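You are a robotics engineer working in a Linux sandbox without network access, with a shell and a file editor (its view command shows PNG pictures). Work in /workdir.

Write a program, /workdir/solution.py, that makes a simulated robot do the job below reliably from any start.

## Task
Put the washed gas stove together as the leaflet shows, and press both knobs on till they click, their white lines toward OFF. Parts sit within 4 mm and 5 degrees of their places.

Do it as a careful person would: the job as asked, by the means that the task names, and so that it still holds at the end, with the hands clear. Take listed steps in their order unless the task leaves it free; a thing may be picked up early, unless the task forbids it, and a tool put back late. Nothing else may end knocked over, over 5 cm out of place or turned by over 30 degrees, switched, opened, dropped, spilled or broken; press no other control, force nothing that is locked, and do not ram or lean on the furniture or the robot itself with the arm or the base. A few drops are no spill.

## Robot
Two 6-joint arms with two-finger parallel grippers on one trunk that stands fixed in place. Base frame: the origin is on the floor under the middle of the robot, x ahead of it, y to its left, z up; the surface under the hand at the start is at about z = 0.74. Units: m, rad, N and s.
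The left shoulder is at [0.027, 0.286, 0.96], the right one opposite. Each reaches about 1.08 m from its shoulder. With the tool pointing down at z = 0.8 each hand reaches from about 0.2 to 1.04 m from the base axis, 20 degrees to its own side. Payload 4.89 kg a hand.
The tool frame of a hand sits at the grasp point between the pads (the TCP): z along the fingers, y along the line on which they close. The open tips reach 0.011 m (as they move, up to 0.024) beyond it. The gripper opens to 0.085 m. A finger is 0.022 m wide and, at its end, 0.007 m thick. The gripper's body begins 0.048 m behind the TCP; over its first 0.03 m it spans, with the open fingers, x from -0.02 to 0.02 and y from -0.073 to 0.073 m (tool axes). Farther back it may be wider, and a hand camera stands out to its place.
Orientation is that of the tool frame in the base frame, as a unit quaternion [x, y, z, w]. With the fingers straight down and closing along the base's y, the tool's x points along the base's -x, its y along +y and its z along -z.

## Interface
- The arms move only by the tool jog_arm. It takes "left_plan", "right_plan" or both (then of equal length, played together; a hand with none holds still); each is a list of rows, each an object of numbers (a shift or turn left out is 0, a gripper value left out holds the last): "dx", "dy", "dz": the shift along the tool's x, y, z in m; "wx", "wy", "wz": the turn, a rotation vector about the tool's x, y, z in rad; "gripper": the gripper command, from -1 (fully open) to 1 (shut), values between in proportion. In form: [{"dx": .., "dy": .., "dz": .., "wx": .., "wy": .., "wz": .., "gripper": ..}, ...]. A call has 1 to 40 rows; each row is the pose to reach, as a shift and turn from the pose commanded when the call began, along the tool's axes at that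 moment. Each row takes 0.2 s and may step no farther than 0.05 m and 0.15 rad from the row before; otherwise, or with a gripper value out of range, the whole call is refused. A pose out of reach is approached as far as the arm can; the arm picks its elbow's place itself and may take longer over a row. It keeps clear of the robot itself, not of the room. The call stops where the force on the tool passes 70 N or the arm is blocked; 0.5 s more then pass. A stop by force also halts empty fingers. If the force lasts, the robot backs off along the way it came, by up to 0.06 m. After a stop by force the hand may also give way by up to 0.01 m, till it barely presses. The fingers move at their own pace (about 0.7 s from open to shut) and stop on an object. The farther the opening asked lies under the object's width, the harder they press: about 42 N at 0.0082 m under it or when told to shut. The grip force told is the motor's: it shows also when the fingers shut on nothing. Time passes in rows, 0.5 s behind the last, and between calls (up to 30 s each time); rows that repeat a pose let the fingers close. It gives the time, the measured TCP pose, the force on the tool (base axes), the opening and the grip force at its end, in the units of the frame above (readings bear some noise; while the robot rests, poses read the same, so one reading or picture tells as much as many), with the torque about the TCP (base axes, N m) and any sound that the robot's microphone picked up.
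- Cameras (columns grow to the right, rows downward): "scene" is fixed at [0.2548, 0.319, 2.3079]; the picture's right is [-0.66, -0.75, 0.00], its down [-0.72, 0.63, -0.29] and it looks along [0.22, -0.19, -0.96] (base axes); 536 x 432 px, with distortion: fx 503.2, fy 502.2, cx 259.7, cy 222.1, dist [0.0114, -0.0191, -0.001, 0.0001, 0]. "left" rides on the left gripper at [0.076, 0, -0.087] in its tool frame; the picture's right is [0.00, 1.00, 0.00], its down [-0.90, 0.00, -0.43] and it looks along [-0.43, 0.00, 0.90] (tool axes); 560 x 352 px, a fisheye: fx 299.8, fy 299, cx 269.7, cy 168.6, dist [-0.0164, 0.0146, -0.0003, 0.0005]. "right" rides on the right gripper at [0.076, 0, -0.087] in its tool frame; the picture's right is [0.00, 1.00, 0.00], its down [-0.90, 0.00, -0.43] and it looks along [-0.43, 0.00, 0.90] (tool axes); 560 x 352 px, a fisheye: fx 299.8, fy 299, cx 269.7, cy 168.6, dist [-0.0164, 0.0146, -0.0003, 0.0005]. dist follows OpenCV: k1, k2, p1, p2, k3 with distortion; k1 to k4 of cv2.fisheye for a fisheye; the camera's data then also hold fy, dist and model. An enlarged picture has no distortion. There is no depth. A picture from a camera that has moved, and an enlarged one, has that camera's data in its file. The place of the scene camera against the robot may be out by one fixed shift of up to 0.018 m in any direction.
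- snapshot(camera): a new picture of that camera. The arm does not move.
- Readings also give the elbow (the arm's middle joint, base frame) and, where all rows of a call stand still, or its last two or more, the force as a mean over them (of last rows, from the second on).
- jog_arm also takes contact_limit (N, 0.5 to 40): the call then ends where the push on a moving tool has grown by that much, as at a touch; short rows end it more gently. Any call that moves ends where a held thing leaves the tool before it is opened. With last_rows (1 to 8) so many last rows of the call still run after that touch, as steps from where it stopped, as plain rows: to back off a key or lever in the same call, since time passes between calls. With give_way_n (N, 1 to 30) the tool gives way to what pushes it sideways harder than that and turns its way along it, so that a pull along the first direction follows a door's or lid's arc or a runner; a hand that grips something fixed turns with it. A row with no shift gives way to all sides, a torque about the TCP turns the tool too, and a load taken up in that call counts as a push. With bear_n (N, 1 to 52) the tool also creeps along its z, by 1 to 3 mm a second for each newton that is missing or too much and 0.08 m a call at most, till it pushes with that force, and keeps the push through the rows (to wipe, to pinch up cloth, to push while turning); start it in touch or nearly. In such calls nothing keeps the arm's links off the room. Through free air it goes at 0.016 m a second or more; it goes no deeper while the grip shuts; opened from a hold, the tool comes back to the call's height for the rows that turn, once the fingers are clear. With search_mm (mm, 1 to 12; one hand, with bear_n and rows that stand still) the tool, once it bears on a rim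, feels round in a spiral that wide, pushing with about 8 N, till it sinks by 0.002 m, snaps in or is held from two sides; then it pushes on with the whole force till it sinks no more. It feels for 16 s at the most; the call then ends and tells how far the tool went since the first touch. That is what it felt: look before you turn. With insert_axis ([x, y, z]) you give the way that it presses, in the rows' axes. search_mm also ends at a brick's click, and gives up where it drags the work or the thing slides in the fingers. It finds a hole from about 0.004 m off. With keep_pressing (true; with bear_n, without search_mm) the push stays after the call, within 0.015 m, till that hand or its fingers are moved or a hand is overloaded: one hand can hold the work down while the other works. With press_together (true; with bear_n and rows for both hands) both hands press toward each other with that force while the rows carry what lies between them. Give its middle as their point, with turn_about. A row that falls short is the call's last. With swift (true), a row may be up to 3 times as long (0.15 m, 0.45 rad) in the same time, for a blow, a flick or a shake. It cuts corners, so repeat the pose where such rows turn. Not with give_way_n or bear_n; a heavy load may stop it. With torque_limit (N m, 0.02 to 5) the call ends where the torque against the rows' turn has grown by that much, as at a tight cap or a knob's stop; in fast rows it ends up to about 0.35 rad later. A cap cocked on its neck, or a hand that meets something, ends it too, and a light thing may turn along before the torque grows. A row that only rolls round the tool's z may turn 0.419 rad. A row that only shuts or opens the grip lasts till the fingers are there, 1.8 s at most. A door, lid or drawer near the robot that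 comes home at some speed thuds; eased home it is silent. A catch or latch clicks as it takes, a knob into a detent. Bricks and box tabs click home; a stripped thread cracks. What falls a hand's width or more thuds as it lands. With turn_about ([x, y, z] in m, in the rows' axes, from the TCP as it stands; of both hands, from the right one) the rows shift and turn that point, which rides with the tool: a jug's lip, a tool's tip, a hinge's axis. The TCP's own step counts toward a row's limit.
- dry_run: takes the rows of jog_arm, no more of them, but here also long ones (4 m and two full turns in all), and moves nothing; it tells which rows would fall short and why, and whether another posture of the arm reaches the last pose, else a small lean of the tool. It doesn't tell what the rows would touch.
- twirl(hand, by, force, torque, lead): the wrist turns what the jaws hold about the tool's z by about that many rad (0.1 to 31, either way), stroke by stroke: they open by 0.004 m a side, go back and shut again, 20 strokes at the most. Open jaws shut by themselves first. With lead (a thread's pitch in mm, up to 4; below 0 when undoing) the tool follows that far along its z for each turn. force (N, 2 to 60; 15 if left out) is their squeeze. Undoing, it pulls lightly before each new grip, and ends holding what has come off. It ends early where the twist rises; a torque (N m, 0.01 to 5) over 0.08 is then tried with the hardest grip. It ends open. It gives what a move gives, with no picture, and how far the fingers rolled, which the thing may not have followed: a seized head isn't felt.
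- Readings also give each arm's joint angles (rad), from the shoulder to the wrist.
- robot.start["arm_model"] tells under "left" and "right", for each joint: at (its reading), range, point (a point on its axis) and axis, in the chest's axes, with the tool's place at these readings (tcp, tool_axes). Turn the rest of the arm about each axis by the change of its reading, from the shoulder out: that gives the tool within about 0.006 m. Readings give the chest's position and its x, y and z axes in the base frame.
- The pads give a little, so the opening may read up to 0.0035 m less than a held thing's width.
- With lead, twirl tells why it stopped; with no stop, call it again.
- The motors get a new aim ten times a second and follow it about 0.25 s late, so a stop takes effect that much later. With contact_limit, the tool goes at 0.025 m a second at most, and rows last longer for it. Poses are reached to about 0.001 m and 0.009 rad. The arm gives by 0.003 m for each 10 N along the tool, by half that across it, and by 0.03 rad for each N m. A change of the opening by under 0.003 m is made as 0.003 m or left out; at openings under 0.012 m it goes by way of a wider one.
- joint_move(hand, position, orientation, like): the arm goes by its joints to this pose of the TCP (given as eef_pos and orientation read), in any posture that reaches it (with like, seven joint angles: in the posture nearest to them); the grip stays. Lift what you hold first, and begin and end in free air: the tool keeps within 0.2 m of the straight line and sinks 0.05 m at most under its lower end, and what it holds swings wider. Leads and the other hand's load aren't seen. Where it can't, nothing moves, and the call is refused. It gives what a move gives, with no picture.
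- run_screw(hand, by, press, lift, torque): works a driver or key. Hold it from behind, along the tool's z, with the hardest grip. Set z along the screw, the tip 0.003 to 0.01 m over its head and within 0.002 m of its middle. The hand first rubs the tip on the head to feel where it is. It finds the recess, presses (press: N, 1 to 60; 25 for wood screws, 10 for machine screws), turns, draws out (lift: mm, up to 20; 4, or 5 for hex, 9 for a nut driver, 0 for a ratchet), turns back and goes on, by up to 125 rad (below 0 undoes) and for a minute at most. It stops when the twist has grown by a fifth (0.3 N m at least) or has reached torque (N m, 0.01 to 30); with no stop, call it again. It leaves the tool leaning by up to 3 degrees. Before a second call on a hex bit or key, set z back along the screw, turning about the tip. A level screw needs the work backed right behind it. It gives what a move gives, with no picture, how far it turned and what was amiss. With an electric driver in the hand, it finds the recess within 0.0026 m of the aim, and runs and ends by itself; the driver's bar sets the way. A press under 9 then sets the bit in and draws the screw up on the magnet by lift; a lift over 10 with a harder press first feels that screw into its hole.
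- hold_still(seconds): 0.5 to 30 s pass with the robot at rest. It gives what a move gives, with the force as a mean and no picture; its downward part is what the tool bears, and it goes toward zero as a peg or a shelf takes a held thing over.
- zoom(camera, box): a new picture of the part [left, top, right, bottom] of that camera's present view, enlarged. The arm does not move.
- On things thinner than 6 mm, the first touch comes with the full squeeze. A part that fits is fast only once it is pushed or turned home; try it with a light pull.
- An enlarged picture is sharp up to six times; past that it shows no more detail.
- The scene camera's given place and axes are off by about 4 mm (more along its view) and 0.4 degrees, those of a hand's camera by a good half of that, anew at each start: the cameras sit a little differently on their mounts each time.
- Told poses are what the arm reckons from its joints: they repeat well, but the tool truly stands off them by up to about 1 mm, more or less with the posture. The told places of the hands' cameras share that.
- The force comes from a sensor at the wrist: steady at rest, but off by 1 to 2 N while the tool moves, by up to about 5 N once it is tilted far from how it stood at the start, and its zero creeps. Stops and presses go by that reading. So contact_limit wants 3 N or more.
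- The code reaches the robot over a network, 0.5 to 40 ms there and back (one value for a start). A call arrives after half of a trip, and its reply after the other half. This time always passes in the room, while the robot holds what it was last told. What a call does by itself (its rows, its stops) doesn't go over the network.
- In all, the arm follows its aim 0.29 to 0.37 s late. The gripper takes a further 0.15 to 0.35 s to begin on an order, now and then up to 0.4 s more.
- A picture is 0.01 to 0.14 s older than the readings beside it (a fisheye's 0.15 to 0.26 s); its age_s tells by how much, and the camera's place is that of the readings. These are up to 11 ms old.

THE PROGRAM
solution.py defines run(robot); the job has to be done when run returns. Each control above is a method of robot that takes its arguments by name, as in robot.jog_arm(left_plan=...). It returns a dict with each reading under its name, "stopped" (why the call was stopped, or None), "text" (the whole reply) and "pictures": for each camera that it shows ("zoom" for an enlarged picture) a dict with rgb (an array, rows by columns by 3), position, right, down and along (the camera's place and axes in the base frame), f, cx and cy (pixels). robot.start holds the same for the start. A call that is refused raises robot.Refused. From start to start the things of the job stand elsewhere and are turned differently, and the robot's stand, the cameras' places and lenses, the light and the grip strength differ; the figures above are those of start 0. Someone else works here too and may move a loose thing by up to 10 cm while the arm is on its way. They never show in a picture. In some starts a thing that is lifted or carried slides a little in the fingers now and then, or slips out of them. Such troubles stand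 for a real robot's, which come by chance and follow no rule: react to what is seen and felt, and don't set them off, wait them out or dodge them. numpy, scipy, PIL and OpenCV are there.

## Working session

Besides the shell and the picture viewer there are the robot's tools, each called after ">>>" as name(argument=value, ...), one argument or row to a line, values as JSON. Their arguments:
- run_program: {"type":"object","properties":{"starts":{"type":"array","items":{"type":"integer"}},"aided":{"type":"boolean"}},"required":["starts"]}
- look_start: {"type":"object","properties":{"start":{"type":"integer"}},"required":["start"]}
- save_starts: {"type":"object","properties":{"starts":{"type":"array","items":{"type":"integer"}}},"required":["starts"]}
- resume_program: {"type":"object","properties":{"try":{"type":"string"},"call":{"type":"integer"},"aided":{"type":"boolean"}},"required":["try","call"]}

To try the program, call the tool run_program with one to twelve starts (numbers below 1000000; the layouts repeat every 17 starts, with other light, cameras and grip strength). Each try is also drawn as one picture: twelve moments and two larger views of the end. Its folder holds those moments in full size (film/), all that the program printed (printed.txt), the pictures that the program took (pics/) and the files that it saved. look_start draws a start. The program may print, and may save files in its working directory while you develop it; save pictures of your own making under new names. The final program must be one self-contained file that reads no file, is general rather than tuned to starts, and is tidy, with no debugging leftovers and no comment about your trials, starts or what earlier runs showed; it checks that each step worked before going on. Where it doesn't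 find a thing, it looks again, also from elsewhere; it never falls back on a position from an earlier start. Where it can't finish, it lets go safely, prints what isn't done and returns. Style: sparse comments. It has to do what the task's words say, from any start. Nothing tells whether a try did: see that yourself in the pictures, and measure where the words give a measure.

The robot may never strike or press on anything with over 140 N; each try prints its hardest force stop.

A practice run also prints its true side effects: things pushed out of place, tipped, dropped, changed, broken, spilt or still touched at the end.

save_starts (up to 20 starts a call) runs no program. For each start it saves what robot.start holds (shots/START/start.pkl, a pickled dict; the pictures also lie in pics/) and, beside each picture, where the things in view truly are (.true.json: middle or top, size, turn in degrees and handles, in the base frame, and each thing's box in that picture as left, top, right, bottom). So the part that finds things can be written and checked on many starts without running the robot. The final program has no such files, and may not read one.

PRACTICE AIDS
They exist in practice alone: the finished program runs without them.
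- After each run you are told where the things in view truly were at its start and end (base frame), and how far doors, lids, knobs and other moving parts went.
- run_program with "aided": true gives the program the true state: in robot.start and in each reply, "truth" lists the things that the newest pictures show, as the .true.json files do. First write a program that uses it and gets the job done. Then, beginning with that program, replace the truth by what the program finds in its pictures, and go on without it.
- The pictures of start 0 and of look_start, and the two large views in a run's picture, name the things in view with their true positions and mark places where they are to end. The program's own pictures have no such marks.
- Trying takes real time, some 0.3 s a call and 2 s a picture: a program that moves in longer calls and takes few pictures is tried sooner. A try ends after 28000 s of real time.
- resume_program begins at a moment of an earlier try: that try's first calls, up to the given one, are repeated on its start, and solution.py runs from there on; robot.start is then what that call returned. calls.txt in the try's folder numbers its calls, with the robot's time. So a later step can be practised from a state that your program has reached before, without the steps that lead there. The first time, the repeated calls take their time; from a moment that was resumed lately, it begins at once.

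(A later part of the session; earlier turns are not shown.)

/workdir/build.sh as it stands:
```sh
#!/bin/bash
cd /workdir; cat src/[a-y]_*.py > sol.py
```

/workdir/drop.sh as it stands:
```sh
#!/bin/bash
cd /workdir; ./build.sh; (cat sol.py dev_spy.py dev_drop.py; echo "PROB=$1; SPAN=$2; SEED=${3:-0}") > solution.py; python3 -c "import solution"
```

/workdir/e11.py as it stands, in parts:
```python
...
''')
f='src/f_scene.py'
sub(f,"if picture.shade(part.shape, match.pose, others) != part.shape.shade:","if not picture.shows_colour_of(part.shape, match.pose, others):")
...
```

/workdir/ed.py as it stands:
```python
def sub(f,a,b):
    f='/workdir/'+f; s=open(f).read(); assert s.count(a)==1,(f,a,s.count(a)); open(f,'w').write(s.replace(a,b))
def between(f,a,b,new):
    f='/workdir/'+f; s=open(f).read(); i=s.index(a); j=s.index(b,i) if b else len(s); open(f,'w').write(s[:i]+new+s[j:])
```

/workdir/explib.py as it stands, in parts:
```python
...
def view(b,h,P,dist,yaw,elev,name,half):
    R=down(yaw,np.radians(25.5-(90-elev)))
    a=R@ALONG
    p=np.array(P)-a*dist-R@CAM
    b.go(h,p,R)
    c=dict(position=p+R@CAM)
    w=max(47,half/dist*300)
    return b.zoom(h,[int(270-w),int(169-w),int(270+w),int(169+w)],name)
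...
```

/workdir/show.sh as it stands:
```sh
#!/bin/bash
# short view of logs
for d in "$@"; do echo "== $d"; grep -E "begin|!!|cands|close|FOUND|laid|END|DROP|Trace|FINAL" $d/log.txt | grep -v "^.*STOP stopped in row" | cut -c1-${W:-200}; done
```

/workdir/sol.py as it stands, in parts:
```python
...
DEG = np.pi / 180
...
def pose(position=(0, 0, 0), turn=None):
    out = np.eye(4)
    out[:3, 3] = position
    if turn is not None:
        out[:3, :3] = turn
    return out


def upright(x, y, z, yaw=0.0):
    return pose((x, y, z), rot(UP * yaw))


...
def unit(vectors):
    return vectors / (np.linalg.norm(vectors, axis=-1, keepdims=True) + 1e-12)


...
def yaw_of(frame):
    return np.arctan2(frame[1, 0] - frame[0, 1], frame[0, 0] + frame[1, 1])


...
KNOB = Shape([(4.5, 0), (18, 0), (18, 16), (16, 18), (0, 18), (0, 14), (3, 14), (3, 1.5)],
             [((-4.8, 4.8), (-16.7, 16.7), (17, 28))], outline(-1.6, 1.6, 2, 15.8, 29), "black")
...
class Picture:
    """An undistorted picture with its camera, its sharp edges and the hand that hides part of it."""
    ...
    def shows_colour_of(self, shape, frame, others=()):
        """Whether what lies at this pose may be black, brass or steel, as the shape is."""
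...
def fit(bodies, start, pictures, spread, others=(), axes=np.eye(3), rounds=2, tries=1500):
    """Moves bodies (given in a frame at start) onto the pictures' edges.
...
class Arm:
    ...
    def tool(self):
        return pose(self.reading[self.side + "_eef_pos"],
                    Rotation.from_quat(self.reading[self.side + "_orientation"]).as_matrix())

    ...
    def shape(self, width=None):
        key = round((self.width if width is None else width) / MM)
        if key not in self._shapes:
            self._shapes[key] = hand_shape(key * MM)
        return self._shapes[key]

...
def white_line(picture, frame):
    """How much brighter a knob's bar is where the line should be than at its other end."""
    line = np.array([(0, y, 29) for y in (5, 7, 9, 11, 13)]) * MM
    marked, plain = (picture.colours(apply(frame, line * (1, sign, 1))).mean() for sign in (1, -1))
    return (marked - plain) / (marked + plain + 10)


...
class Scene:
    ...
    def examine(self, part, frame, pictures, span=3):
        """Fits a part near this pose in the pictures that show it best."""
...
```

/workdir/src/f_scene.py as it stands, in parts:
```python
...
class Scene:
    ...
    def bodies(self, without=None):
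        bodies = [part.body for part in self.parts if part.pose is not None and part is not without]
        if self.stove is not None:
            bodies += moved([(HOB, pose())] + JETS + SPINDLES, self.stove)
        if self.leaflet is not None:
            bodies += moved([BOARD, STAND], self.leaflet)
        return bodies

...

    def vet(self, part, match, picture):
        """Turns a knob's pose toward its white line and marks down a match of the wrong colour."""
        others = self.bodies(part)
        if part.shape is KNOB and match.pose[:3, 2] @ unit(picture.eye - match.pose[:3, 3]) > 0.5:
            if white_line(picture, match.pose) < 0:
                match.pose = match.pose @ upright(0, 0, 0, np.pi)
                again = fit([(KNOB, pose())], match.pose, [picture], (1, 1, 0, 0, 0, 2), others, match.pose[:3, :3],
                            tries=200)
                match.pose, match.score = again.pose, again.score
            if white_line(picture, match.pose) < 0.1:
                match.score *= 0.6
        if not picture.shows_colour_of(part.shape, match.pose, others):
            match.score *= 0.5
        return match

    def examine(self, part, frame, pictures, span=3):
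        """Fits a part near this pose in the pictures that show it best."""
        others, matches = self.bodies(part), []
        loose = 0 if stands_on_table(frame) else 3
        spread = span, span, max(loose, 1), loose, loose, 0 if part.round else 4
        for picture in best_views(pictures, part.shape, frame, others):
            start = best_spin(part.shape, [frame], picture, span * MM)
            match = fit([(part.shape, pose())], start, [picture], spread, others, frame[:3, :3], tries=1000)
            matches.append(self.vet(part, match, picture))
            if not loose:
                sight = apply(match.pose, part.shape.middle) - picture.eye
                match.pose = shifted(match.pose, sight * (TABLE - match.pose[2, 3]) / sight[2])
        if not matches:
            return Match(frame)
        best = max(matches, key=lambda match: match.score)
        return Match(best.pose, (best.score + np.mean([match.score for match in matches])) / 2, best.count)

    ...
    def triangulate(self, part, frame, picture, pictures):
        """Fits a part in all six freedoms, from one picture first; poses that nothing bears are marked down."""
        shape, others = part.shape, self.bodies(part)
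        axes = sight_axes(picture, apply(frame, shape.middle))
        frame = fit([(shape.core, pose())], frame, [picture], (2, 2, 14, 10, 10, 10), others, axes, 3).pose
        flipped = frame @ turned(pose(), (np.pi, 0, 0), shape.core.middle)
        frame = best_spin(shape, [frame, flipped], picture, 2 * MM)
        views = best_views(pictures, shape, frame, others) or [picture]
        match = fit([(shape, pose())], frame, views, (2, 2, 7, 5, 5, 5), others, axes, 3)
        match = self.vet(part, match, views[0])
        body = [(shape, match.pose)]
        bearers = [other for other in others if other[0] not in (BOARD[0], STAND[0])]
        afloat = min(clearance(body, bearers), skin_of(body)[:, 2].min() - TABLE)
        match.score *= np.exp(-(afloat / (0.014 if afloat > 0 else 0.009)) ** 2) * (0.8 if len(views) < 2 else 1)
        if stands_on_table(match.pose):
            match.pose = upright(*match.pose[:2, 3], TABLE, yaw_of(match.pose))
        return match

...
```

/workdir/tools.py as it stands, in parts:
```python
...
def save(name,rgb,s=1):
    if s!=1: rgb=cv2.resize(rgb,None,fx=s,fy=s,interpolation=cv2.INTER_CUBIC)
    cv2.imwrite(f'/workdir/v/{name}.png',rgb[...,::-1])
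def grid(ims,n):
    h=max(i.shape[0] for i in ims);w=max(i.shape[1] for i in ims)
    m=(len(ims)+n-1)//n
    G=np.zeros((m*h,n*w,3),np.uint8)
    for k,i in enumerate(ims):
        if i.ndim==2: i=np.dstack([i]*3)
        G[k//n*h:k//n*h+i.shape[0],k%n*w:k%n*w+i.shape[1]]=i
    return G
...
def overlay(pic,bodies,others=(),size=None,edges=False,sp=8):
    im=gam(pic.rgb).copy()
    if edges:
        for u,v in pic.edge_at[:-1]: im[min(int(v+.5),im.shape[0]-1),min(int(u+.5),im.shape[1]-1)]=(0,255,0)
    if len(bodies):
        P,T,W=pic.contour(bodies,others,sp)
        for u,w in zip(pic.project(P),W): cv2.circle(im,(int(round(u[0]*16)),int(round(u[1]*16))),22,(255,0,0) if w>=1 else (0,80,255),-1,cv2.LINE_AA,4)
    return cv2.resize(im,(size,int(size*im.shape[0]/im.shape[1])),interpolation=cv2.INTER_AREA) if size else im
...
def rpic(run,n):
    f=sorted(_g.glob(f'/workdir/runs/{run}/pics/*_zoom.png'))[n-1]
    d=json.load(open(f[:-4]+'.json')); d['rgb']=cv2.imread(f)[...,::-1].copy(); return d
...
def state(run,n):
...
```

```bash
cd /workdir; W=170 ./show.sh runs/023_* | grep -v "cands"
```

```text
== runs/023_start10
[34 p19 49s] begin ['(0.1 2.1 -1.3)', '(-0.2 -0.8 0.1)'] stove (782.9 7.3) (-89.3) leaf (1159.4 15.9) wall -0.797 missing [] cpu 39
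[64 p24 134s] DROP small drip pan (730.7 -212.1 838.7)
[64 p24 134s] !! go Setback dev drop lastfit 0.71
[74 p28 179s]   close (706.8 -288.3 748.0) span 0.84 t0;
[74 p28 179s] FOUND small drip pan (706.8 -288.3 748.0) tilt 0 err(-1.2 -0.3 0.0) tilt 0.0/0
[122 p37 270s] DROP small burner base (770.2 -195.4 851.7)
[122 p37 270s] !! go Setback dev drop lastfit 0.88
[132 p41 314s]   close (731.3 -259.9 753.0) sbase 0.89 t0; sbase 0.27 t172;
[132 p41 314s] FOUND small burner base (731.3 -259.9 753.0) tilt 0 err(-0.7 -0.9 0.0) tilt 0.0/0
[242 p62 525s] DROP large pan support (795.6 192.2 901.4)
[242 p62 525s] !! go Setback dev drop lastfit 0.82
[252 p66 569s]   close (812.3 276.4 815.8) lsupport 0.83 t45;
[252 p66 569s] FOUND large pan support (812.3 276.4 815.8) tilt 45 err(0.3 -1.6 -0.2) tilt 45.3/45 dyaw -9.4
[261 p66 600s]   laid (838.6 432.5 871.9) lean 1
[270 p70 642s]   close (795.5 419.9 771.3) lsupport 0.80 t0;
[270 p70 642s] FOUND large pan support (795.5 419.9 771.3) tilt 0 err(0.5 -1.1 0.3) tilt 0.0/0 dyaw 0.3
[316 p79 737s] DROP first knob (677.5 -297.6 884.1)
[316 p79 737s] !! go Setback dev drop lastfit 0.70
[326 p83 781s]   close (767.5 -336.6 741.1) fknob 0.00 t59; fknob 0.00 t109;
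[338 p89 859s]   close (760.6 -335.8 757.8) fknob 0.76 t90;
[338 p89 859s] FOUND first knob (760.6 -335.8 757.8) tilt 90 err(-0.4 0.2 -0.2) tilt 90.1/90 dyaw 79.1
[349 p89 894s]   laid (755.4 -441.8 817.8) lean 27
[358 p93 937s]   close (788.2 -451.8 754.0) fknob 0.75 t0;
[358 p93 937s] FOUND first knob (788.2 -451.8 754.0) tilt 0 err(-0.8 -0.8 0.0) tilt 0.0/0 dyaw 0.5
[421 p105 1050s]   close (798.9 124.5 850.6) lcap 0.81 t1;
[426 p107 1061s]   close (800.5 -110.6 850.5) scap 0.92 t1;
[431 p109 1074s]   close (798.8 125.7 838.8) lsupport 0.73 t0;
[435 p111 1080s]   close (799.1 -111.4 839.0) ssupport 0.81 t0;
[440 p113 1092s]   close (671.5 -44.8 824.3) fknob 0.74 t0;
[440 p113 1092s]   close (671.3 59.1 824.4) sknob 0.72 t0;
[441 p113 1097s] END cpu 357
== runs/023_start15
[34 p19 48s] begin ['(-2.6 1.1 1.4)', '(2.8 0.7 -5.3)'] stove (680.3 40.1) (-92.4) leaf (1056.4 26.0) wall -0.798 missing [] cpu 39
[63 p24 131s] DROP small drip pan (637.1 -435.4 835.5)
[63 p24 131s] !! go Setback dev drop lastfit 0.89
[73 p28 174s]   close (619.5 -493.7 765.6) span 0.80 t20; span 0.08 t163;
[73 p28 174s] FOUND small drip pan (619.5 -493.7 765.6) tilt 20 err(-0.5 0.3 0.6) tilt 19.8/20
[105 p32 233s] DROP large burner base (680.9 356.1 847.3)
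[105 p32 233s] !! go Setback dev drop lastfit 0.92
[115 p36 276s]   close (654.6 522.5 754.8) lbase 0.37 t13; lbase 0.32 t157; sbase 0.05 t164;
[123 p40 317s]   close (653.8 523.7 753.0) lbase 0.91 t0; lbase 0.28 t166; sbase 0.00 t3;
[123 p40 317s] FOUND large burner base (653.8 523.7 753.0) tilt 0 err(-0.2 0.7 0.0) tilt 0.0/0
[153 p48 384s]   close (628.5 -443.4 753.0) sbase 0.90 t0; sbase 0.27 t172;
[153 p48 384s] FOUND small burner base (628.5 -443.4 753.0) tilt 0 err(-0.5 0.6 0.0) tilt 0.0/0
[180 p53 436s] DROP large flame ring (730.0 386.6 845.6)
[180 p53 436s] !! go Setback dev drop lastfit 0.91
[190 p57 480s]   close (725.4 441.5 749.0) lring 0.80 t0;
[190 p57 480s] FOUND large flame ring (725.4 441.5 749.0) tilt 0 err(-0.6 1.5 0.0) tilt 0.0/0
[218 p62 529s] DROP small flame ring (806.7 -296.2 830.2)
[218 p62 529s] !! go Setback dev drop lastfit 0.91
[228 p66 573s]   close (805.7 -299.3 749.0) sring 0.77 t0;
[228 p66 573s] FOUND small flame ring (805.7 -299.3 749.0) tilt 0 err(-0.3 0.7 0.0) tilt 0.0/0
[256 p71 625s] DROP large burner cap (811.0 407.7 847.9)
[256 p71 625s] !! go Setback dev drop lastfit 0.95
[266 p75 669s]   close (823.4 543.8 748.5) lcap 0.84 t180; lcap 0.78 t1; lcap 0.41 t16;
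[266 p75 669s] FOUND large burner cap (823.4 543.8 748.5) tilt 180 err(-0.6 0.8 0.5) tilt 179.7/180
[276 p75 700s]   laid (780.7 555.9 784.3) lean 71
[285 p79 746s]   close (782.7 513.7 748.0) lcap 0.96 t0; lcap 0.52 t180;
[285 p79 746s] FOUND large burner cap (782.7 513.7 748.0) tilt 0 err(-0.3 0.7 0.0) tilt 0.0/0
[403 p100 967s] DROP second knob (598.7 -167.5 846.0)
[403 p100 967s] !! go Setback dev drop lastfit 0.81
[413 p104 1014s]   close (602.0 -214.3 754.0) sknob 0.67 t0;
[413 p104 1014s] FOUND second knob (602.0 -214.3 754.0) tilt 0 err(-0.0 -0.3 0.0) tilt 0.0/0 dyaw 0.3
[450 p112 1083s]   close (702.7 158.3 851.1) lcap 0.96 t0;
[455 p114 1094s]   close (694.7 -77.7 850.8) scap 0.86 t1;
[460 p116 1106s]   close (701.4 159.5 839.7) lsupport 0.81 t0;
[465 p118 1118s]   close (695.1 -78.3 839.7) ssupport 0.78 t0;
[470 p120 1129s]   close (572.1 97.1 824.3) fknob 0.67 t0;
[470 p120 1129s]   close (567.7 -7.7 825.2) sknob 0.73 t0;
[471 p120 1134s] END cpu 466
== runs/023_start3
[34 p19 47s] begin ['(-1.5 1.1 -0.3)', '(1.2 1.8 4.3)'] stove (731.4 94.6) (-86.5) leaf (1075.2 38.7) wall -0.698 missing [] cpu 39
[62 p24 129s] DROP small drip pan (679.3 -158.9 842.1)
[62 p24 129s] !! go Setback dev drop lastfit 0.78
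[72 p28 171s]   close (538.4 -247.0 748.0) span 0.73 t0; span 0.39 t175;
[72 p28 171s] FOUND small drip pan (538.4 -247.0 748.0) tilt 0 err(0.4 -0.0 0.0) tilt 0.0/0
[97 p33 223s] DROP large burner base (775.6 224.6 856.5)
[97 p33 223s] !! go Setback dev drop lastfit 0.90
[107 p37 266s]   close (745.1 256.4 825.3) lbase 0.78 t0; lbase 0.47 t17; lbase 0.39 t180;
[107 p37 266s] FOUND large burner base (745.1 256.4 825.3) tilt 0 err(0.1 0.4 1.3) tilt 0.3/0
[157 p45 360s] DROP large flame ring (756.2 309.1 859.1)
[157 p45 360s] !! go Setback dev drop lastfit 0.91
[167 p49 404s]   close (727.2 395.5 749.0) lring 0.91 t0;
[167 p49 404s] FOUND large flame ring (727.2 395.5 749.0) tilt 0 err(0.2 0.5 0.0) tilt 0.0/0
[257 p66 568s] DROP large pan support (744.4 218.8 905.3)
[257 p66 568s] !! go Setback dev drop lastfit 0.83
[267 p70 612s]   close (756.6 243.9 851.0) lsupport 0.83 t9;
[267 p70 612s] FOUND large pan support (756.6 243.9 851.0) tilt 9 err(0.6 -0.1 0.0) tilt 9.1/9 dyaw 0.9
[296 p74 665s] DROP small pan support (840.0 -294.1 901.7)
[296 p74 665s] !! go Setback dev drop lastfit 0.86
[306 p78 709s]   close (877.2 -349.6 771.3) ssupport 0.82 t0;
[306 p78 709s] FOUND small pan support (877.2 -349.6 771.3) tilt 0 err(0.2 -0.6 0.3) tilt 0.0/0 dyaw 0.4
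[333 p83 767s] DROP first knob (648.2 30.1 884.1)
[333 p83 767s] !! go Setback dev drop lastfit 0.83
[344 p87 816s]   close (645.2 -0.4 822.6) fknob 0.80 t0;
[344 p87 816s] FOUND first knob (645.2 -0.4 822.6) tilt 0 err(0.2 -0.4 -0.4) tilt 0.4/0 dyaw 0.4
[381 p91 886s] DROP second knob (789.8 519.0 884.1)
[381 p91 886s] !! go Setback dev drop lastfit 0.77
[391 p95 933s]   close (848.9 556.9 754.9) sknob 0.77 t135; sknob 0.01 t72;
[391 p95 933s] FOUND second knob (848.9 556.9 754.9) tilt 135 err(0.9 -0.1 0.9) tilt 135.0/135 dyaw -178.8
[404 p95 968s]   laid (757.2 671.2 782.8) lean 68
[413 p99 1014s]   close (757.6 604.1 754.0) sknob 0.79 t0;
[413 p99 1014s] FOUND second knob (757.6 604.1 754.0) tilt 0 err(0.6 0.1 0.0) tilt 0.0/0 dyaw 0.2
[425 p100 1043s] !! go Setback the second knob slipped out of the fingers lastfit 0.82
[435 p104 1090s]   close (614.3 417.3 754.0) sknob 0.67 t0;
[435 p104 1090s] FOUND second knob (614.3 417.3 754.0) tilt 0 err(0.3 0.3 0.0) tilt 0.0/0 dyaw -0.1
[438 p105 1099s] !! pick_up Setback the second knob is not where it was lastfit 0.41
[448 p109 1146s]   close (614.5 417.4 754.0) sknob 0.71 t0;
[448 p109 1146s] FOUND second knob (614.5 417.4 754.0) tilt 0 err(0.5 0.4 0.0) tilt 0.0/0 dyaw -0.0
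[451 p110 1156s] !! pick_up Setback the second knob is not where it was lastfit 0.40
[461 p114 1203s]   close (614.4 417.5 754.0) sknob 0.73 t0;
[461 p114 1203s] FOUND second knob (614.4 417.5 754.0) tilt 0 err(0.4 0.5 0.0) tilt 0.0/0 dyaw 0.1
[464 p115 1213s] !! pick_up Setback the second knob is not where it was lastfit 0.40
[474 p119 1260s]   close (614.5 417.4 754.0) sknob 0.72 t0;
[474 p119 1260s] FOUND second knob (614.5 417.4 754.0) tilt 0 err(0.5 0.4 0.0) tilt 0.0/0 dyaw 0.1
[477 p120 1270s] !! pick_up Setback the second knob is not where it was lastfit 0.40
[487 p124 1318s]   close (614.2 417.5 754.0) sknob 0.69 t0;
[487 p124 1318s] FOUND second knob (614.2 417.5 754.0) tilt 0 err(0.2 0.5 0.0) tilt 0.0/0 dyaw -0.0
[490 p125 1327s] !! pick_up Setback the second knob is not where it was lastfit 0.40
[500 p129 1374s]   close (614.4 417.4 754.0) sknob 0.73 t0;
[500 p129 1374s] FOUND second knob (614.4 417.4 754.0) tilt 0 err(0.4 0.4 0.0) tilt 0.0/0 dyaw 0.2
[535 p137 1446s]   close (739.9 214.1 850.9) lcap 0.94 t1;
[540 p139 1457s]   close (757.8 -22.2 851.0) scap 0.69 t2;
[545 p141 1469s]   close (740.8 212.3 839.8) lsupport 0.84 t0;
[550 p143 1482s]   close (757.8 -20.7 840.4) ssupport 0.79 t0;
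[554 p145 1487s]   close (623.9 36.3 825.5) fknob 0.69 t0;
[554 p145 1487s]   close (617.4 140.1 824.7) sknob 0.78 t1;
[555 p145 1491s] END cpu 561
```

```bash
cd /workdir; cat t16.py; cat > t21.py <<'E'
from tools import *
from sol import *
j=state('023_start3',438); sc=j.scene; p=sc.parts[11]; arm=j.active
pic=Picture(rpic('023_start3',105),arm.tool[:3,:3]@arm.lens_error,[(arm.shape(),arm.tool)])
m=sc.examine(p,p.pose,[pic],4); print(m.score,m.count,white_line(pic,m.pose),white_line(pic,p.pose),yaw_of(m.pose)/DEG,yaw_of(p.pose)/DEG)
m2=fit([(KNOB,pose())],p.pose,[pic],(4,4,1,0,0,4)); print(m2.score,m2.count,yaw_of(m2.pose)/DEG)
save('a',grid([overlay(pic,[],size=500,edges=True),overlay(pic,[(KNOB,m.pose)],size=500),overlay(pic,[(KNOB,m2.pose)],size=500)],3))
E
python3 t21.py
```

```text
from tools import *
from sol import *
import re,time,sys
def lens(run):
    l=open(f'runs/{run}/log.txt').readline()
    m=re.findall(r"'\(([-\d. ]+)\)'",l); st=re.search(r"stove \(([-\d. ]+)\) \(([-\d.]+)\)",l)
    return {s:np.array(v.split(),float)*MM for s,v in zip(('left','right'),m)}, upright(*np.array(st[1].split(),float)*MM,TABLE,float(st[2])*DEG)
LT=np.array([[0,1,0],[-.9,0,-.43],[-.43,0,.9]])
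def toolof(run,n):
    import glob,json
    f=sorted(glob.glob(f'runs/{run}/pics/*_zoom.png'))[n-1]
    return f
def P(run,n,side=None):
    d=rpic(run,n); side=side or ('left' if d['position'][1]>0 else 'right')
    cam=np.array([d['right'],d['down'],d['along']])
    R=cam.T@unit(LT)
    e=lens(run)[0][side]
    tool=pose(np.array(d['position'])-R@np.array([.076,0,-.087]),R)
    return Picture(d,R@e,[(hand_shape(.085),tool)])
def scene(run):
    sc=Scene(); sc.stove=lens(run)[1]; return sc
if __name__=='__main__':
    run='015_start3'; sc=scene(run); part=sc.parts[9]
    pics=[P(run,44),P(run,45)]
    t=time.time()
    ms=sc.fallen(part,pics,around((0.62,-0.39),0.16))
    print(time.time()-t,[(round(m.score,2),np.round(apply(m.pose,part.shape.middle),3),round(tilt_of(m.pose)/DEG)) for m in ms])
    save('a',grid([overlay(p,[],edges=True,size=800) for p in pics],2))
0.4080208802448138 363.5 0.2805589 0.2833827 15.872852315378701 15.888553369626646
0.8160250305772796 363.5 15.87186607407335
```

View /workdir/v/a.png

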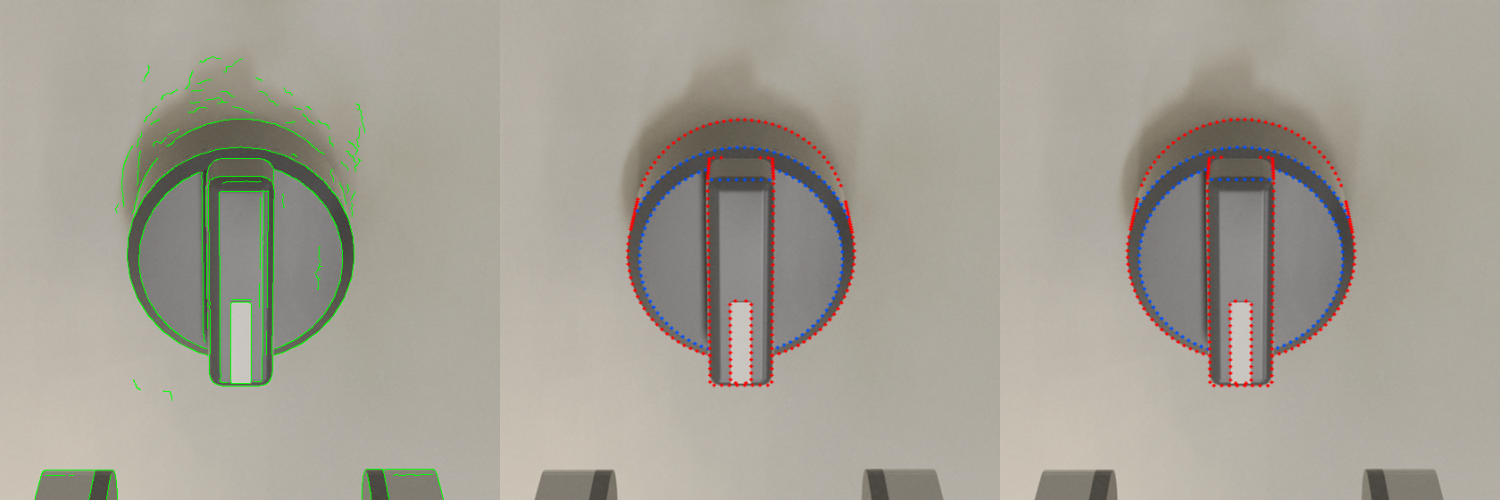

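```bash
cd /workdir; cat > e1.py <<'E'
from ed import *
between('src/f_scene.py','    def vet(self','    def examine','''    def vet(self, part, match, pictures):
        """Turns a knob's pose toward its white line and marks down a new find of the wrong colour."""
        others, picture = self.bodies(part), pictures[0]
        if part.shape is KNOB and match.pose[:3, 2] @ unit(picture.eye - match.pose[:3, 3]) > 0.5:
            if white_line(picture, match.pose) < 0:
                match = fit([(KNOB, pose())], match.pose @ upright(0, 0, 0, np.pi), [picture], (1, 1, 0, 0, 0, 2),
                            others, match.pose[:3, :3], tries=200)
            if white_line(picture, match.pose) < 0.1:
                match.score *= 0.6
        if part.pose is None and not any(view.shows_colour_of(part.shape, match.pose, others) for view in pictures):
            match.score *= 0.5
        return match

''')
sub('src/f_scene.py','''            matches.append(self.vet(part, match, picture))
''','''            match = self.vet(part, match, [picture])
            matches.append(match)
''')
sub('src/f_scene.py','match = self.vet(part, match, views[0])','match = self.vet(part, match, views)')
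E
python3 e1.py; ./build.sh; python3 t21.py; ./drop.sh 0.4 "(0.1,0.6)" 3
```

```text
0.8160417604896276 363.5 0.2805589 0.2833827 15.872852315378701 15.888553369626646
0.8160250305772796 363.5 15.87186607407335
```

>>> run_program(
  starts=[21,40,59,78,97,116],
  aided=true,
)

```text
start 21: the program ran to its end; ended at 838 s after 203 calls; force stops 0; side effects: burner base small on the floor; picture: runs/024_start21/film.png
truly, at the start (base frame, m): gas stove middle [0.642, 0.01, 0.783], turned -90.0 degrees; large drip pan middle [0.582, 0.343, 0.748], turned 90.0 degrees; large burner base middle [0.492, 0.49, 0.753], turned -172.0 degrees; large flame ring middle [0.608, 0.576, 0.749], turned 93.0 degrees; large burner cap middle [0.854, 0.507, 0.748], turned 92.0 degrees; large pan support middle [0.754, 0.374, 0.771], turned 97.0 degrees; small drip pan middle [0.545, -0.326, 0.748], turned -52.0 degrees; small burner base middle [0.469, -0.513, 0.753], turned -177.0 degrees; small flame ring middle [0.681, -0.539, 0.749], turned 108.0 degrees; small burner cap middle [0.732, -0.282, 0.748], turned -154.0 degrees; small pan support middle [0.893, -0.34, 0.771], turned 176.0 degrees; stove knob middle [0.832, 0.188, 0.754], turned -166.0 degrees; stove knob middle [0.594, -0.535, 0.754], turned -68.0 degrees
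truly, at the end (base frame, m): gas stove middle [0.642, 0.01, 0.783], turned -90.0 degrees; large drip pan middle [0.661, 0.128, 0.816], turned 71.0 degrees; large burner base middle [0.66, 0.128, 0.825], turned 143.0 degrees; large flame ring middle [0.608, 0.576, 0.749], turned 93.0 degrees; large burner cap middle [0.854, 0.507, 0.748], turned 92.0 degrees; large pan support middle [0.754, 0.374, 0.771], turned 97.0 degrees; small drip pan middle [0.66, -0.109, 0.816], turned -36.0 degrees; small burner base middle [1.079, -0.091, 0.02], turned 31.0 degrees; small flame ring middle [0.681, -0.539, 0.749], turned 108.0 degrees; small burner cap middle [0.732, -0.282, 0.748], turned -154.0 degrees; small pan support middle [0.893, -0.34, 0.771], turned 176.0 degrees; stove knob middle [0.832, 0.188, 0.754], turned -166.0 degrees; stove knob middle [0.594, -0.535, 0.754], turned -68.0 degrees
Stopped: the small burner base was not found.
Not fitted: small burner base, large flame ring, small flame ring, large burner cap, small burner cap, large pan support, small pan support, first knob, second knob.

start 40: the program ran to its end; ended at 1235 s after 525 calls; force stops 0; side effects: none; picture: runs/024_start40/film.png
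truly, at the start (base frame, m): gas stove middle [0.695, -0.091, 0.783], turned -88.0 degrees; large drip pan middle [0.664, 0.251, 0.748], turned -91.0 degrees; large burner base middle [0.567, 0.435, 0.753], turned 107.0 degrees; large flame ring middle [0.834, 0.526, 0.749], turned 128.0 degrees; large burner cap middle [0.877, 0.431, 0.748], turned -114.0 degrees; large pan support middle [0.872, 0.256, 0.771], turned -82.0 degrees; small drip pan middle [0.665, -0.441, 0.748], turned 60.0 degrees; small burner base middle [0.584, -0.57, 0.753], turned 141.0 degrees; small flame ring middle [0.678, -0.62, 0.749], turned 32.0 degrees; small burner cap middle [0.861, -0.697, 0.748], turned -179.0 degrees; small pan support middle [0.823, -0.467, 0.771], turned -179.0 degrees; stove knob middle [0.669, 0.389, 0.754], turned 146.0 degrees; stove knob middle [0.911, -0.279, 0.754], turned -26.0 degrees
truly, at the end (base frame, m): gas stove middle [0.695, -0.091, 0.783], turned -88.0 degrees; large drip pan middle [0.709, 0.029, 0.816], turned -144.0 degrees; large burner base middle [0.71, 0.028, 0.825], turned 61.0 degrees; large flame ring middle [0.71, 0.028, 0.84], turned 85.0 degrees; large burner cap middle [0.709, 0.028, 0.85], turned -156.0 degrees; large pan support middle [0.709, 0.029, 0.84], turned 92.0 degrees; small drip pan middle [0.717, -0.208, 0.816], turned 93.0 degrees; small burner base middle [0.716, -0.208, 0.825], turned 164.0 degrees; small flame ring middle [0.717, -0.207, 0.84], turned 69.0 degrees; small burner cap middle [0.717, -0.207, 0.85], turned 16.0 degrees; small pan support middle [0.717, -0.208, 0.84], turned -87.0 degrees; stove knob middle [0.583, -0.042, 0.825], turned -88.0 degrees; stove knob middle [0.587, -0.146, 0.825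], turned -88.0 degrees
The stove is put together.

start 59: the program ran to its end; ended at 902 s after 400 calls; force stops 0; side effects: none; picture: runs/024_start59/film.png
truly, at the start (base frame, m): gas stove middle [0.645, 0.01, 0.783], turned -88.0 degrees; large drip pan middle [0.533, 0.338, 0.748], turned 172.0 degrees; large burner base middle [0.524, 0.512, 0.753], turned 175.0 degrees; large flame ring middle [0.609, 0.495, 0.749], turned -107.0 degrees; large burner cap middle [0.634, 0.617, 0.748], turned 158.0 degrees; large pan support middle [0.843, 0.369, 0.771], turned -102.0 degrees; small drip pan middle [0.575, -0.359, 0.748], turned -84.0 degrees; small burner base middle [0.512, -0.466, 0.753], turned 171.0 degrees; small flame ring middle [0.933, -0.378, 0.749], turned 26.0 degrees; small burner cap middle [0.588, -0.488, 0.748], turned -155.0 degrees; small pan support middle [0.735, -0.353, 0.771], turned 71.0 degrees; stove knob middle [0.912, 0.57, 0.754], turned 1.0 degrees; stove knob middle [0.801, -0.494, 0.754], turned -57.0 degrees
truly, at the end (base frame, m): gas stove middle [0.645, 0.01, 0.783], turned -88.0 degrees; large drip pan middle [0.66, 0.128, 0.816], turned 159.0 degrees; large burner base middle [0.66, 0.127, 0.825], turned 129.0 degrees; large flame ring middle [0.66, 0.128, 0.84], turned -176.0 degrees; large burner cap middle [0.66, 0.128, 0.85], turned 114.0 degrees; large pan support middle [0.66, 0.128, 0.84], turned -178.0 degrees; small drip pan middle [0.667, -0.108, 0.816], turned -40.0 degrees; small burner base middle [0.667, -0.108, 0.825], turned -142.0 degrees; small flame ring middle [0.667, -0.109, 0.84], turned 13.0 degrees; small burner cap middle [0.668, -0.108, 0.85], turned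 -125.0 degrees; small pan support middle [0.668, -0.108, 0.84], turned 92.0 degrees; stove knob middle [0.534, 0.059, 0.825], turned -88.0 degrees; stove knob middle [0.537, -0.045, 0.825], turned -88.0 degrees
The stove is put together.

start 78: the program ran to its end; ended at 1095 s after 464 calls; force stops 0; side effects: none; picture: runs/024_start78/film.png
truly, at the start (base frame, m): gas stove middle [0.781, 0.009, 0.783], turned -90.0 degrees; large drip pan middle [0.622, 0.384, 0.748], turned -86.0 degrees; large burner base middle [0.641, 0.524, 0.753], turned 62.0 degrees; large flame ring middle [0.986, 0.361, 0.749], turned 135.0 degrees; large burner cap middle [0.965, 0.459, 0.748], turned 2.0 degrees; large pan support middle [0.83, 0.405, 0.771], turned -172.0 degrees; small drip pan middle [0.684, -0.336, 0.748], turned 179.0 degrees; small burner base middle [0.615, -0.449, 0.753], turned 118.0 degrees; small flame ring middle [0.884, -0.47, 0.749], turned 150.0 degrees; small burner cap middle [0.802, -0.535, 0.748], turned 33.0 degrees; small pan support middle [0.908, -0.317, 0.771], turned 85.0 degrees; stove knob middle [0.751, 0.583, 0.754], turned 3.0 degrees; stove knob middle [0.898, -0.564, 0.754], turned -47.0 degrees
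truly, at the end (base frame, m): gas stove middle [0.781, 0.009, 0.783], turned -90.0 degrees; large drip pan middle [0.799, 0.127, 0.816], turned -100.0 degrees; large burner base middle [0.799, 0.127, 0.825], turned -86.0 degrees; large flame ring middle [0.799, 0.126, 0.84], turned 121.0 degrees; large burner cap middle [0.799, 0.126, 0.85], turned -97.0 degrees; large pan support middle [0.799, 0.127, 0.84], turned 90.0 degrees; small drip pan middle [0.801, -0.11, 0.816], turned -168.0 degrees; small burner base middle [0.801, -0.109, 0.825], turned 149.0 degrees; small flame ring middle [0.801, -0.11, 0.84], turned -179.0 degrees; small burner cap middle [0.802, -0.11, 0.85], turned 71.0 degrees; small pan support middle [0.802, -0.11, 0.84], turned -179.0 degrees; stove knob middle [0.671, 0.06, 0.825], turned -90.0 degrees; stove knob middle [0.672, -0.044, 0.825], turned -89.0 degrees
The stove is put together.

start 97: the program ran to its end; ended at 1135 s after 460 calls; force stops 0; side effects: none; picture: runs/024_start97/film.png
truly, at the start (base frame, m): gas stove middle [0.736, -0.036, 0.783], turned -90.0 degrees; large drip pan middle [0.568, 0.3, 0.748], turned -9.0 degrees; large burner base middle [0.546, 0.485, 0.753], turned -161.0 degrees; large flame ring middle [0.633, 0.466, 0.749], turned 6.0 degrees; large burner cap middle [0.759, 0.469, 0.748], turned -75.0 degrees; large pan support middle [0.768, 0.304, 0.771], turned 177.0 degrees; small drip pan middle [0.549, -0.349, 0.748], turned -86.0 degrees; small burner base middle [0.527, -0.527, 0.753], turned -70.0 degrees; small flame ring middle [0.703, -0.533, 0.749], turned -50.0 degrees; small burner cap middle [0.612, -0.661, 0.748], turned 106.0 degrees; small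 pan support middle [0.843, -0.463, 0.771], turned -45.0 degrees; stove knob middle [1.0, 0.324, 0.754], turned 97.0 degrees; stove knob middle [0.673, -0.433, 0.754], turned 178.0 degrees
truly, at the end (base frame, m): gas stove middle [0.736, -0.036, 0.783], turned -90.0 degrees; large drip pan middle [0.756, 0.082, 0.816], turned -33.0 degrees; large burner base middle [0.755, 0.083, 0.825], turned 153.0 degrees; large flame ring middle [0.756, 0.083, 0.84], turned -25.0 degrees; large burner cap middle [0.756, 0.082, 0.85], turned -106.0 degrees; large pan support middle [0.756, 0.082, 0.84], turned 90.0 degrees; small drip pan middle [0.754, -0.154, 0.816], turned -71.0 degrees; small burner base middle [0.754, -0.154, 0.825], turned -30.0 degrees; small flame ring middle [0.755, -0.154, 0.84], turned -21.0 degrees; small burner cap middle [0.756, -0.154, 0.85], turned -81.0 degrees; small pan support middle [0.754, -0.154, 0.84], turned 0.0 degrees; stove knob middle [0.627, 0.017, 0.825], turned -91.0 degrees; stove knob middle [0.626, -0.087, 0.825], turned -90.0 degrees
The stove is put together.

start 116: the program ran to its end; ended at 1174 s after 364 calls; force stops 0; side effects: stove knob large on the floor; picture: runs/024_start116/film.png
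truly, at the start (base frame, m): gas stove middle [0.603, 0.011, 0.783], turned -88.0 degrees; large drip pan middle [0.642, 0.37, 0.748], turned -17.0 degrees; large burner base middle [0.463, 0.474, 0.753], turned -60.0 degrees; large flame ring middle [0.431, 0.345, 0.749], turned -175.0 degrees; large burner cap middle [0.75, 0.6, 0.748], turned -116.0 degrees; large pan support middle [0.831, 0.431, 0.771], turned -85.0 degrees; small drip pan middle [0.439, -0.459, 0.748], turned 13.0 degrees; small burner base middle [0.608, -0.392, 0.753], turned -11.0 degrees; small flame ring middle [0.492, -0.587, 0.749], turned -55.0 degrees; small burner cap middle [0.5, -0.286, 0.748], turned 20.0 degrees; small pan support middle [0.791, -0.33, 0.771], turned -16.0 degrees; stove knob middle [0.675, 0.53, 0.754], turned -111.0 degrees; stove knob middle [0.71, -0.625, 0.754], turned -17.0 degrees
truly, at the end (base frame, m): gas stove middle [0.603, 0.011, 0.783], turned -88.0 degrees; large drip pan middle [0.617, 0.13, 0.816], turned -46.0 degrees; large burner base middle [0.616, 0.13, 0.825], turned -102.0 degrees; large flame ring middle [0.616, 0.129, 0.84], turned 152.0 degrees; large burner cap middle [0.617, 0.129, 0.85], turned -159.0 degrees; large pan support middle [0.618, 0.13, 0.84], turned -178.0 degrees; small drip pan middle [0.626, -0.106, 0.816], turned 61.0 degrees; small burner base middle [0.626, -0.106, 0.825], turned 21.0 degrees; small flame ring middle [0.626, -0.106, 0.84], turned 7.0 degrees; small burner cap middle [0.627, -0.106, 0.85], turned 60.0 degrees; small pan support middle [0.626, -0.106, 0.84], turned 3.0 degrees; stove knob middle [0.185, 0.247, 0.014], turned -96.0 degrees; stove knob middle [0.71, -0.625, 0.754], turned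 -17.0 degrees
Stopped: the first knob was not found.
Not fitted: first knob, second knob.
```

```bash
cd /workdir; W=170 ./show.sh runs/024_start21 runs/024_start116 | grep -v "cands"; for s in 40 59 78 97; do echo == $s; grep -E "!!|DROP|FOUND" runs/024_start$s/log.txt | grep -v "dev drop" | cut -c1-130; done
```

```text
== runs/024_start21
[34 p19 46s] begin ['(-0.7 1.2 -0.8)', '(1.4 0.3 -1.6)'] stove (641.6 10.2) (-89.8) leaf (991.9 0.7) wall -0.794 missing [] cpu 38
[43 p20 92s] DROP large drip pan (582.3 343.0 822.0)
[43 p20 92s] !! go Setback dev drop lastfit 0.71
[53 p24 134s]   close (582.0 346.8 748.0) lpan 0.77 t0;
[53 p24 134s] FOUND large drip pan (582.0 346.8 748.0) tilt 0 err(-0.0 0.8 0.0) tilt 0.0/0
[122 p37 253s] DROP small burner base (480.9 -487.8 834.6)
[122 p37 253s] !! go Setback dev drop lastfit 0.88
[203 p75 838s] END cpu 595
== runs/024_start116
[34 p19 49s] begin ['(-1.0 -0.5 2.5)', '(2.3 1.3 2.4)'] stove (604.5 12.3) (-87.6) leaf (972.9 57.0) wall -0.796 missing [] cpu 39
[42 p20 97s] DROP large drip pan (643.6 241.4 847.5)
[42 p20 97s] !! go Setback dev drop lastfit 0.69
[52 p24 138s]   close (640.2 312.8 748.0) lpan 0.79 t0;
[52 p24 138s] FOUND large drip pan (640.2 312.8 748.0) tilt 0 err(0.2 0.8 0.0) tilt 0.0/0
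[205 p53 416s] DROP small burner cap (560.7 -211.0 847.7)
[205 p53 416s] !! go Setback dev drop lastfit 0.95
[215 p57 461s]   close (556.3 -216.0 816.5) scap 0.64 t1; scap 0.61 t15; scap 0.39 t177;
[215 p57 461s] FOUND small burner cap (556.3 -216.0 816.5) tilt 1 err(0.3 -0.0 0.5) tilt 0.6/0
[279 p69 586s] DROP first knob (477.2 288.4 884.0)
[279 p69 586s] !! go Setback dev drop lastfit 0.83
[364 p107 1174s] END cpu 571
== 40
[51 p22 108s] DROP large drip pan (672.6 200.2 844.6)
[61 p26 152s] FOUND large drip pan (665.5 247.4 748.0) tilt 0 err(0.5 -0.6 0.0) tilt 0.0/0
[69 p27 166s] !! pick_up Setback missed the large drip pan lastfit 0.69
[79 p31 207s] FOUND large drip pan (604.4 308.2 748.0) tilt 0 err(0.4 0.2 0.0) tilt 0.0/0
[128 p40 297s] DROP large burner base (589.0 384.8 836.1)
[138 p44 340s] FOUND large burner base (567.9 443.2 753.0) tilt 0 err(-0.1 -0.8 0.0) tilt 0.0/0
[169 p49 397s] DROP small burner base (583.5 -570.1 827.1)
[179 p53 440s] FOUND small burner base (592.7 -568.5 753.0) tilt 0 err(-0.3 0.5 0.0) tilt 0.0/0
[229 p62 527s] DROP small flame ring (677.8 -620.0 823.0)
[239 p66 571s] FOUND small flame ring (682.0 -616.1 749.0) tilt 0 err(-1.0 -0.1 0.0) tilt 0.0/0
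[294 p75 664s] DROP small burner cap (861.2 -697.6 828.0)
[304 p79 691s] FOUND small burner cap (877.7 -641.4 748.2) tilt 180 err(-0.3 -0.4 0.2) tilt 179.6/180
[323 p83 768s] FOUND small burner cap (670.4 -458.7 748.0) tilt 0 err(-0.6 0.3 0.0) tilt 0.0/0
[351 p88 820s] DROP large pan support (812.7 172.2 903.0)
[361 p92 864s] FOUND large pan support (833.5 170.9 804.0) tilt 30 err(-0.5 -0.1 -0.0) tilt 29.8/30 dyaw -3.7
[393 p96 928s] DROP small pan support (823.4 -466.8 858.0)
[403 p100 973s] FOUND small pan support (826.2 -468.5 771.3) tilt 0 err(-0.8 0.5 0.3) tilt 0.0/0 dyaw -0.4
[458 p109 1085s] DROP second knob (778.2 -113.6 884.1)
[468 p113 1128s] FOUND second knob (818.7 -164.1 822.6) tilt 0 err(-0.3 -0.1 -0.4) tilt 0.4/0 dyaw -0.7
== 59
[59 p24 126s] DROP small drip pan (575.6 -359.1 828.2)
[69 p28 171s] FOUND small drip pan (575.4 -363.1 748.0) tilt 0 err(0.4 -0.1 0.0) tilt 0.0/0
[77 p29 186s] !! go Setback the small drip pan slipped out of the fingers lastfit 0.77
[87 p33 229s] FOUND small drip pan (579.7 -342.9 748.0) tilt 0 err(-0.3 0.1 0.0) tilt 0.0/0
[155 p46 353s] DROP large flame ring (609.5 495.1 823.0)
[165 p50 396s] FOUND large flame ring (615.6 486.4 749.0) tilt 0 err(-0.4 0.4 0.0) tilt 0.0/0
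[173 p51 414s] !! go Setback the large flame ring slipped out of the fingers lastfit 0.88
[183 p55 458s] FOUND large flame ring (640.9 384.9 749.0) tilt 0 err(-0.1 -0.1 0.0) tilt 0.0/0
[332 p84 735s] DROP second knob (782.3 -475.2 884.1)
[342 p88 780s] FOUND second knob (795.8 -485.2 754.0) tilt 0 err(-0.2 -0.2 0.0) tilt 0.0/0 dyaw 1.1
== 78
[64 p24 134s] DROP small drip pan (721.8 -236.3 836.6)
[74 p28 178s] FOUND small drip pan (697.4 -303.5 748.0) tilt 0 err(0.4 0.5 0.0) tilt 0.0/0
[105 p33 235s] DROP large burner base (677.1 451.0 837.6)
[115 p37 278s] FOUND large burner base (610.5 572.3 753.3) tilt 180 err(-0.5 -0.7 0.3) tilt 179.7/180
[136 p41 359s] FOUND large burner base (635.8 489.0 753.0) tilt 0 err(-0.2 -1.0 0.0) tilt 0.0/0
[146 p42 377s] !! pick_up Setback missed the large burner base lastfit 0.88
[156 p46 422s] FOUND large burner base (609.6 425.9 753.0) tilt 0 err(-0.4 -1.1 0.0) tilt 0.0/0
[241 p63 586s] DROP large burner cap (957.8 450.6 829.1)
[251 p67 628s] FOUND large burner cap (999.6 521.9 747.4) tilt 179 err(0.6 -1.1 -0.6) tilt 178.8/180
[273 p71 710s] FOUND large burner cap (626.6 480.5 748.0) tilt 0 err(-0.4 -0.5 0.0) tilt 0.0/0
[304 p76 768s] DROP small burner cap (811.3 -373.6 846.3)
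[314 p80 812s] FOUND small burner cap (810.8 -465.7 748.0) tilt 0 err(-0.2 0.3 0.0) tilt 0.0/0
== 97
[51 p22 111s] DROP large drip pan (680.5 222.7 839.6)
[61 p26 155s] FOUND large drip pan (630.1 276.3 748.0) tilt 0 err(0.1 0.3 0.0) tilt 0.0/0
[178 p51 376s] DROP large burner cap (759.3 469.2 822.0)
[188 p55 420s] FOUND large burner cap (760.4 469.4 748.0) tilt 0 err(0.4 0.4 0.0) tilt 0.0/0
[220 p60 478s] DROP small burner cap (645.5 -559.4 837.8)
[230 p64 521s] FOUND small burner cap (641.8 -548.4 748.4) tilt 179 err(-0.2 -0.4 0.4) tilt 178.9/180
[252 p68 599s] FOUND small burner cap (597.1 -516.2 748.0) tilt 0 err(0.1 -0.2 0.0) tilt 0.0/0
[295 p77 685s] DROP small pan support (842.3 -463.9 895.0)
[305 p81 728s] FOUND small pan support (839.8 -465.8 771.3) tilt 0 err(-0.2 -0.8 0.3) tilt 0.0/0 dyaw -0.4
[333 p86 789s] DROP first knob (783.4 226.8 883.9)
[343 p90 835s] FOUND first knob (762.4 289.9 755.5) tilt 179 err(-237.6 -34.1 0.5) tilt 179.0/0 dyaw -32.1
[362 p94 915s] FOUND first knob (710.5 408.5 754.0) tilt 0 err(0.5 0.5 0.0) tilt 0.0/0 dyaw 0.2
[397 p99 980s] DROP second knob (673.8 -432.9 834.0)
[407 p103 1028s] FOUND second knob (690.7 -437.6 754.0) tilt 0 err(-0.3 -0.6 0.0) tilt 0.0/0 dyaw 0.0
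```

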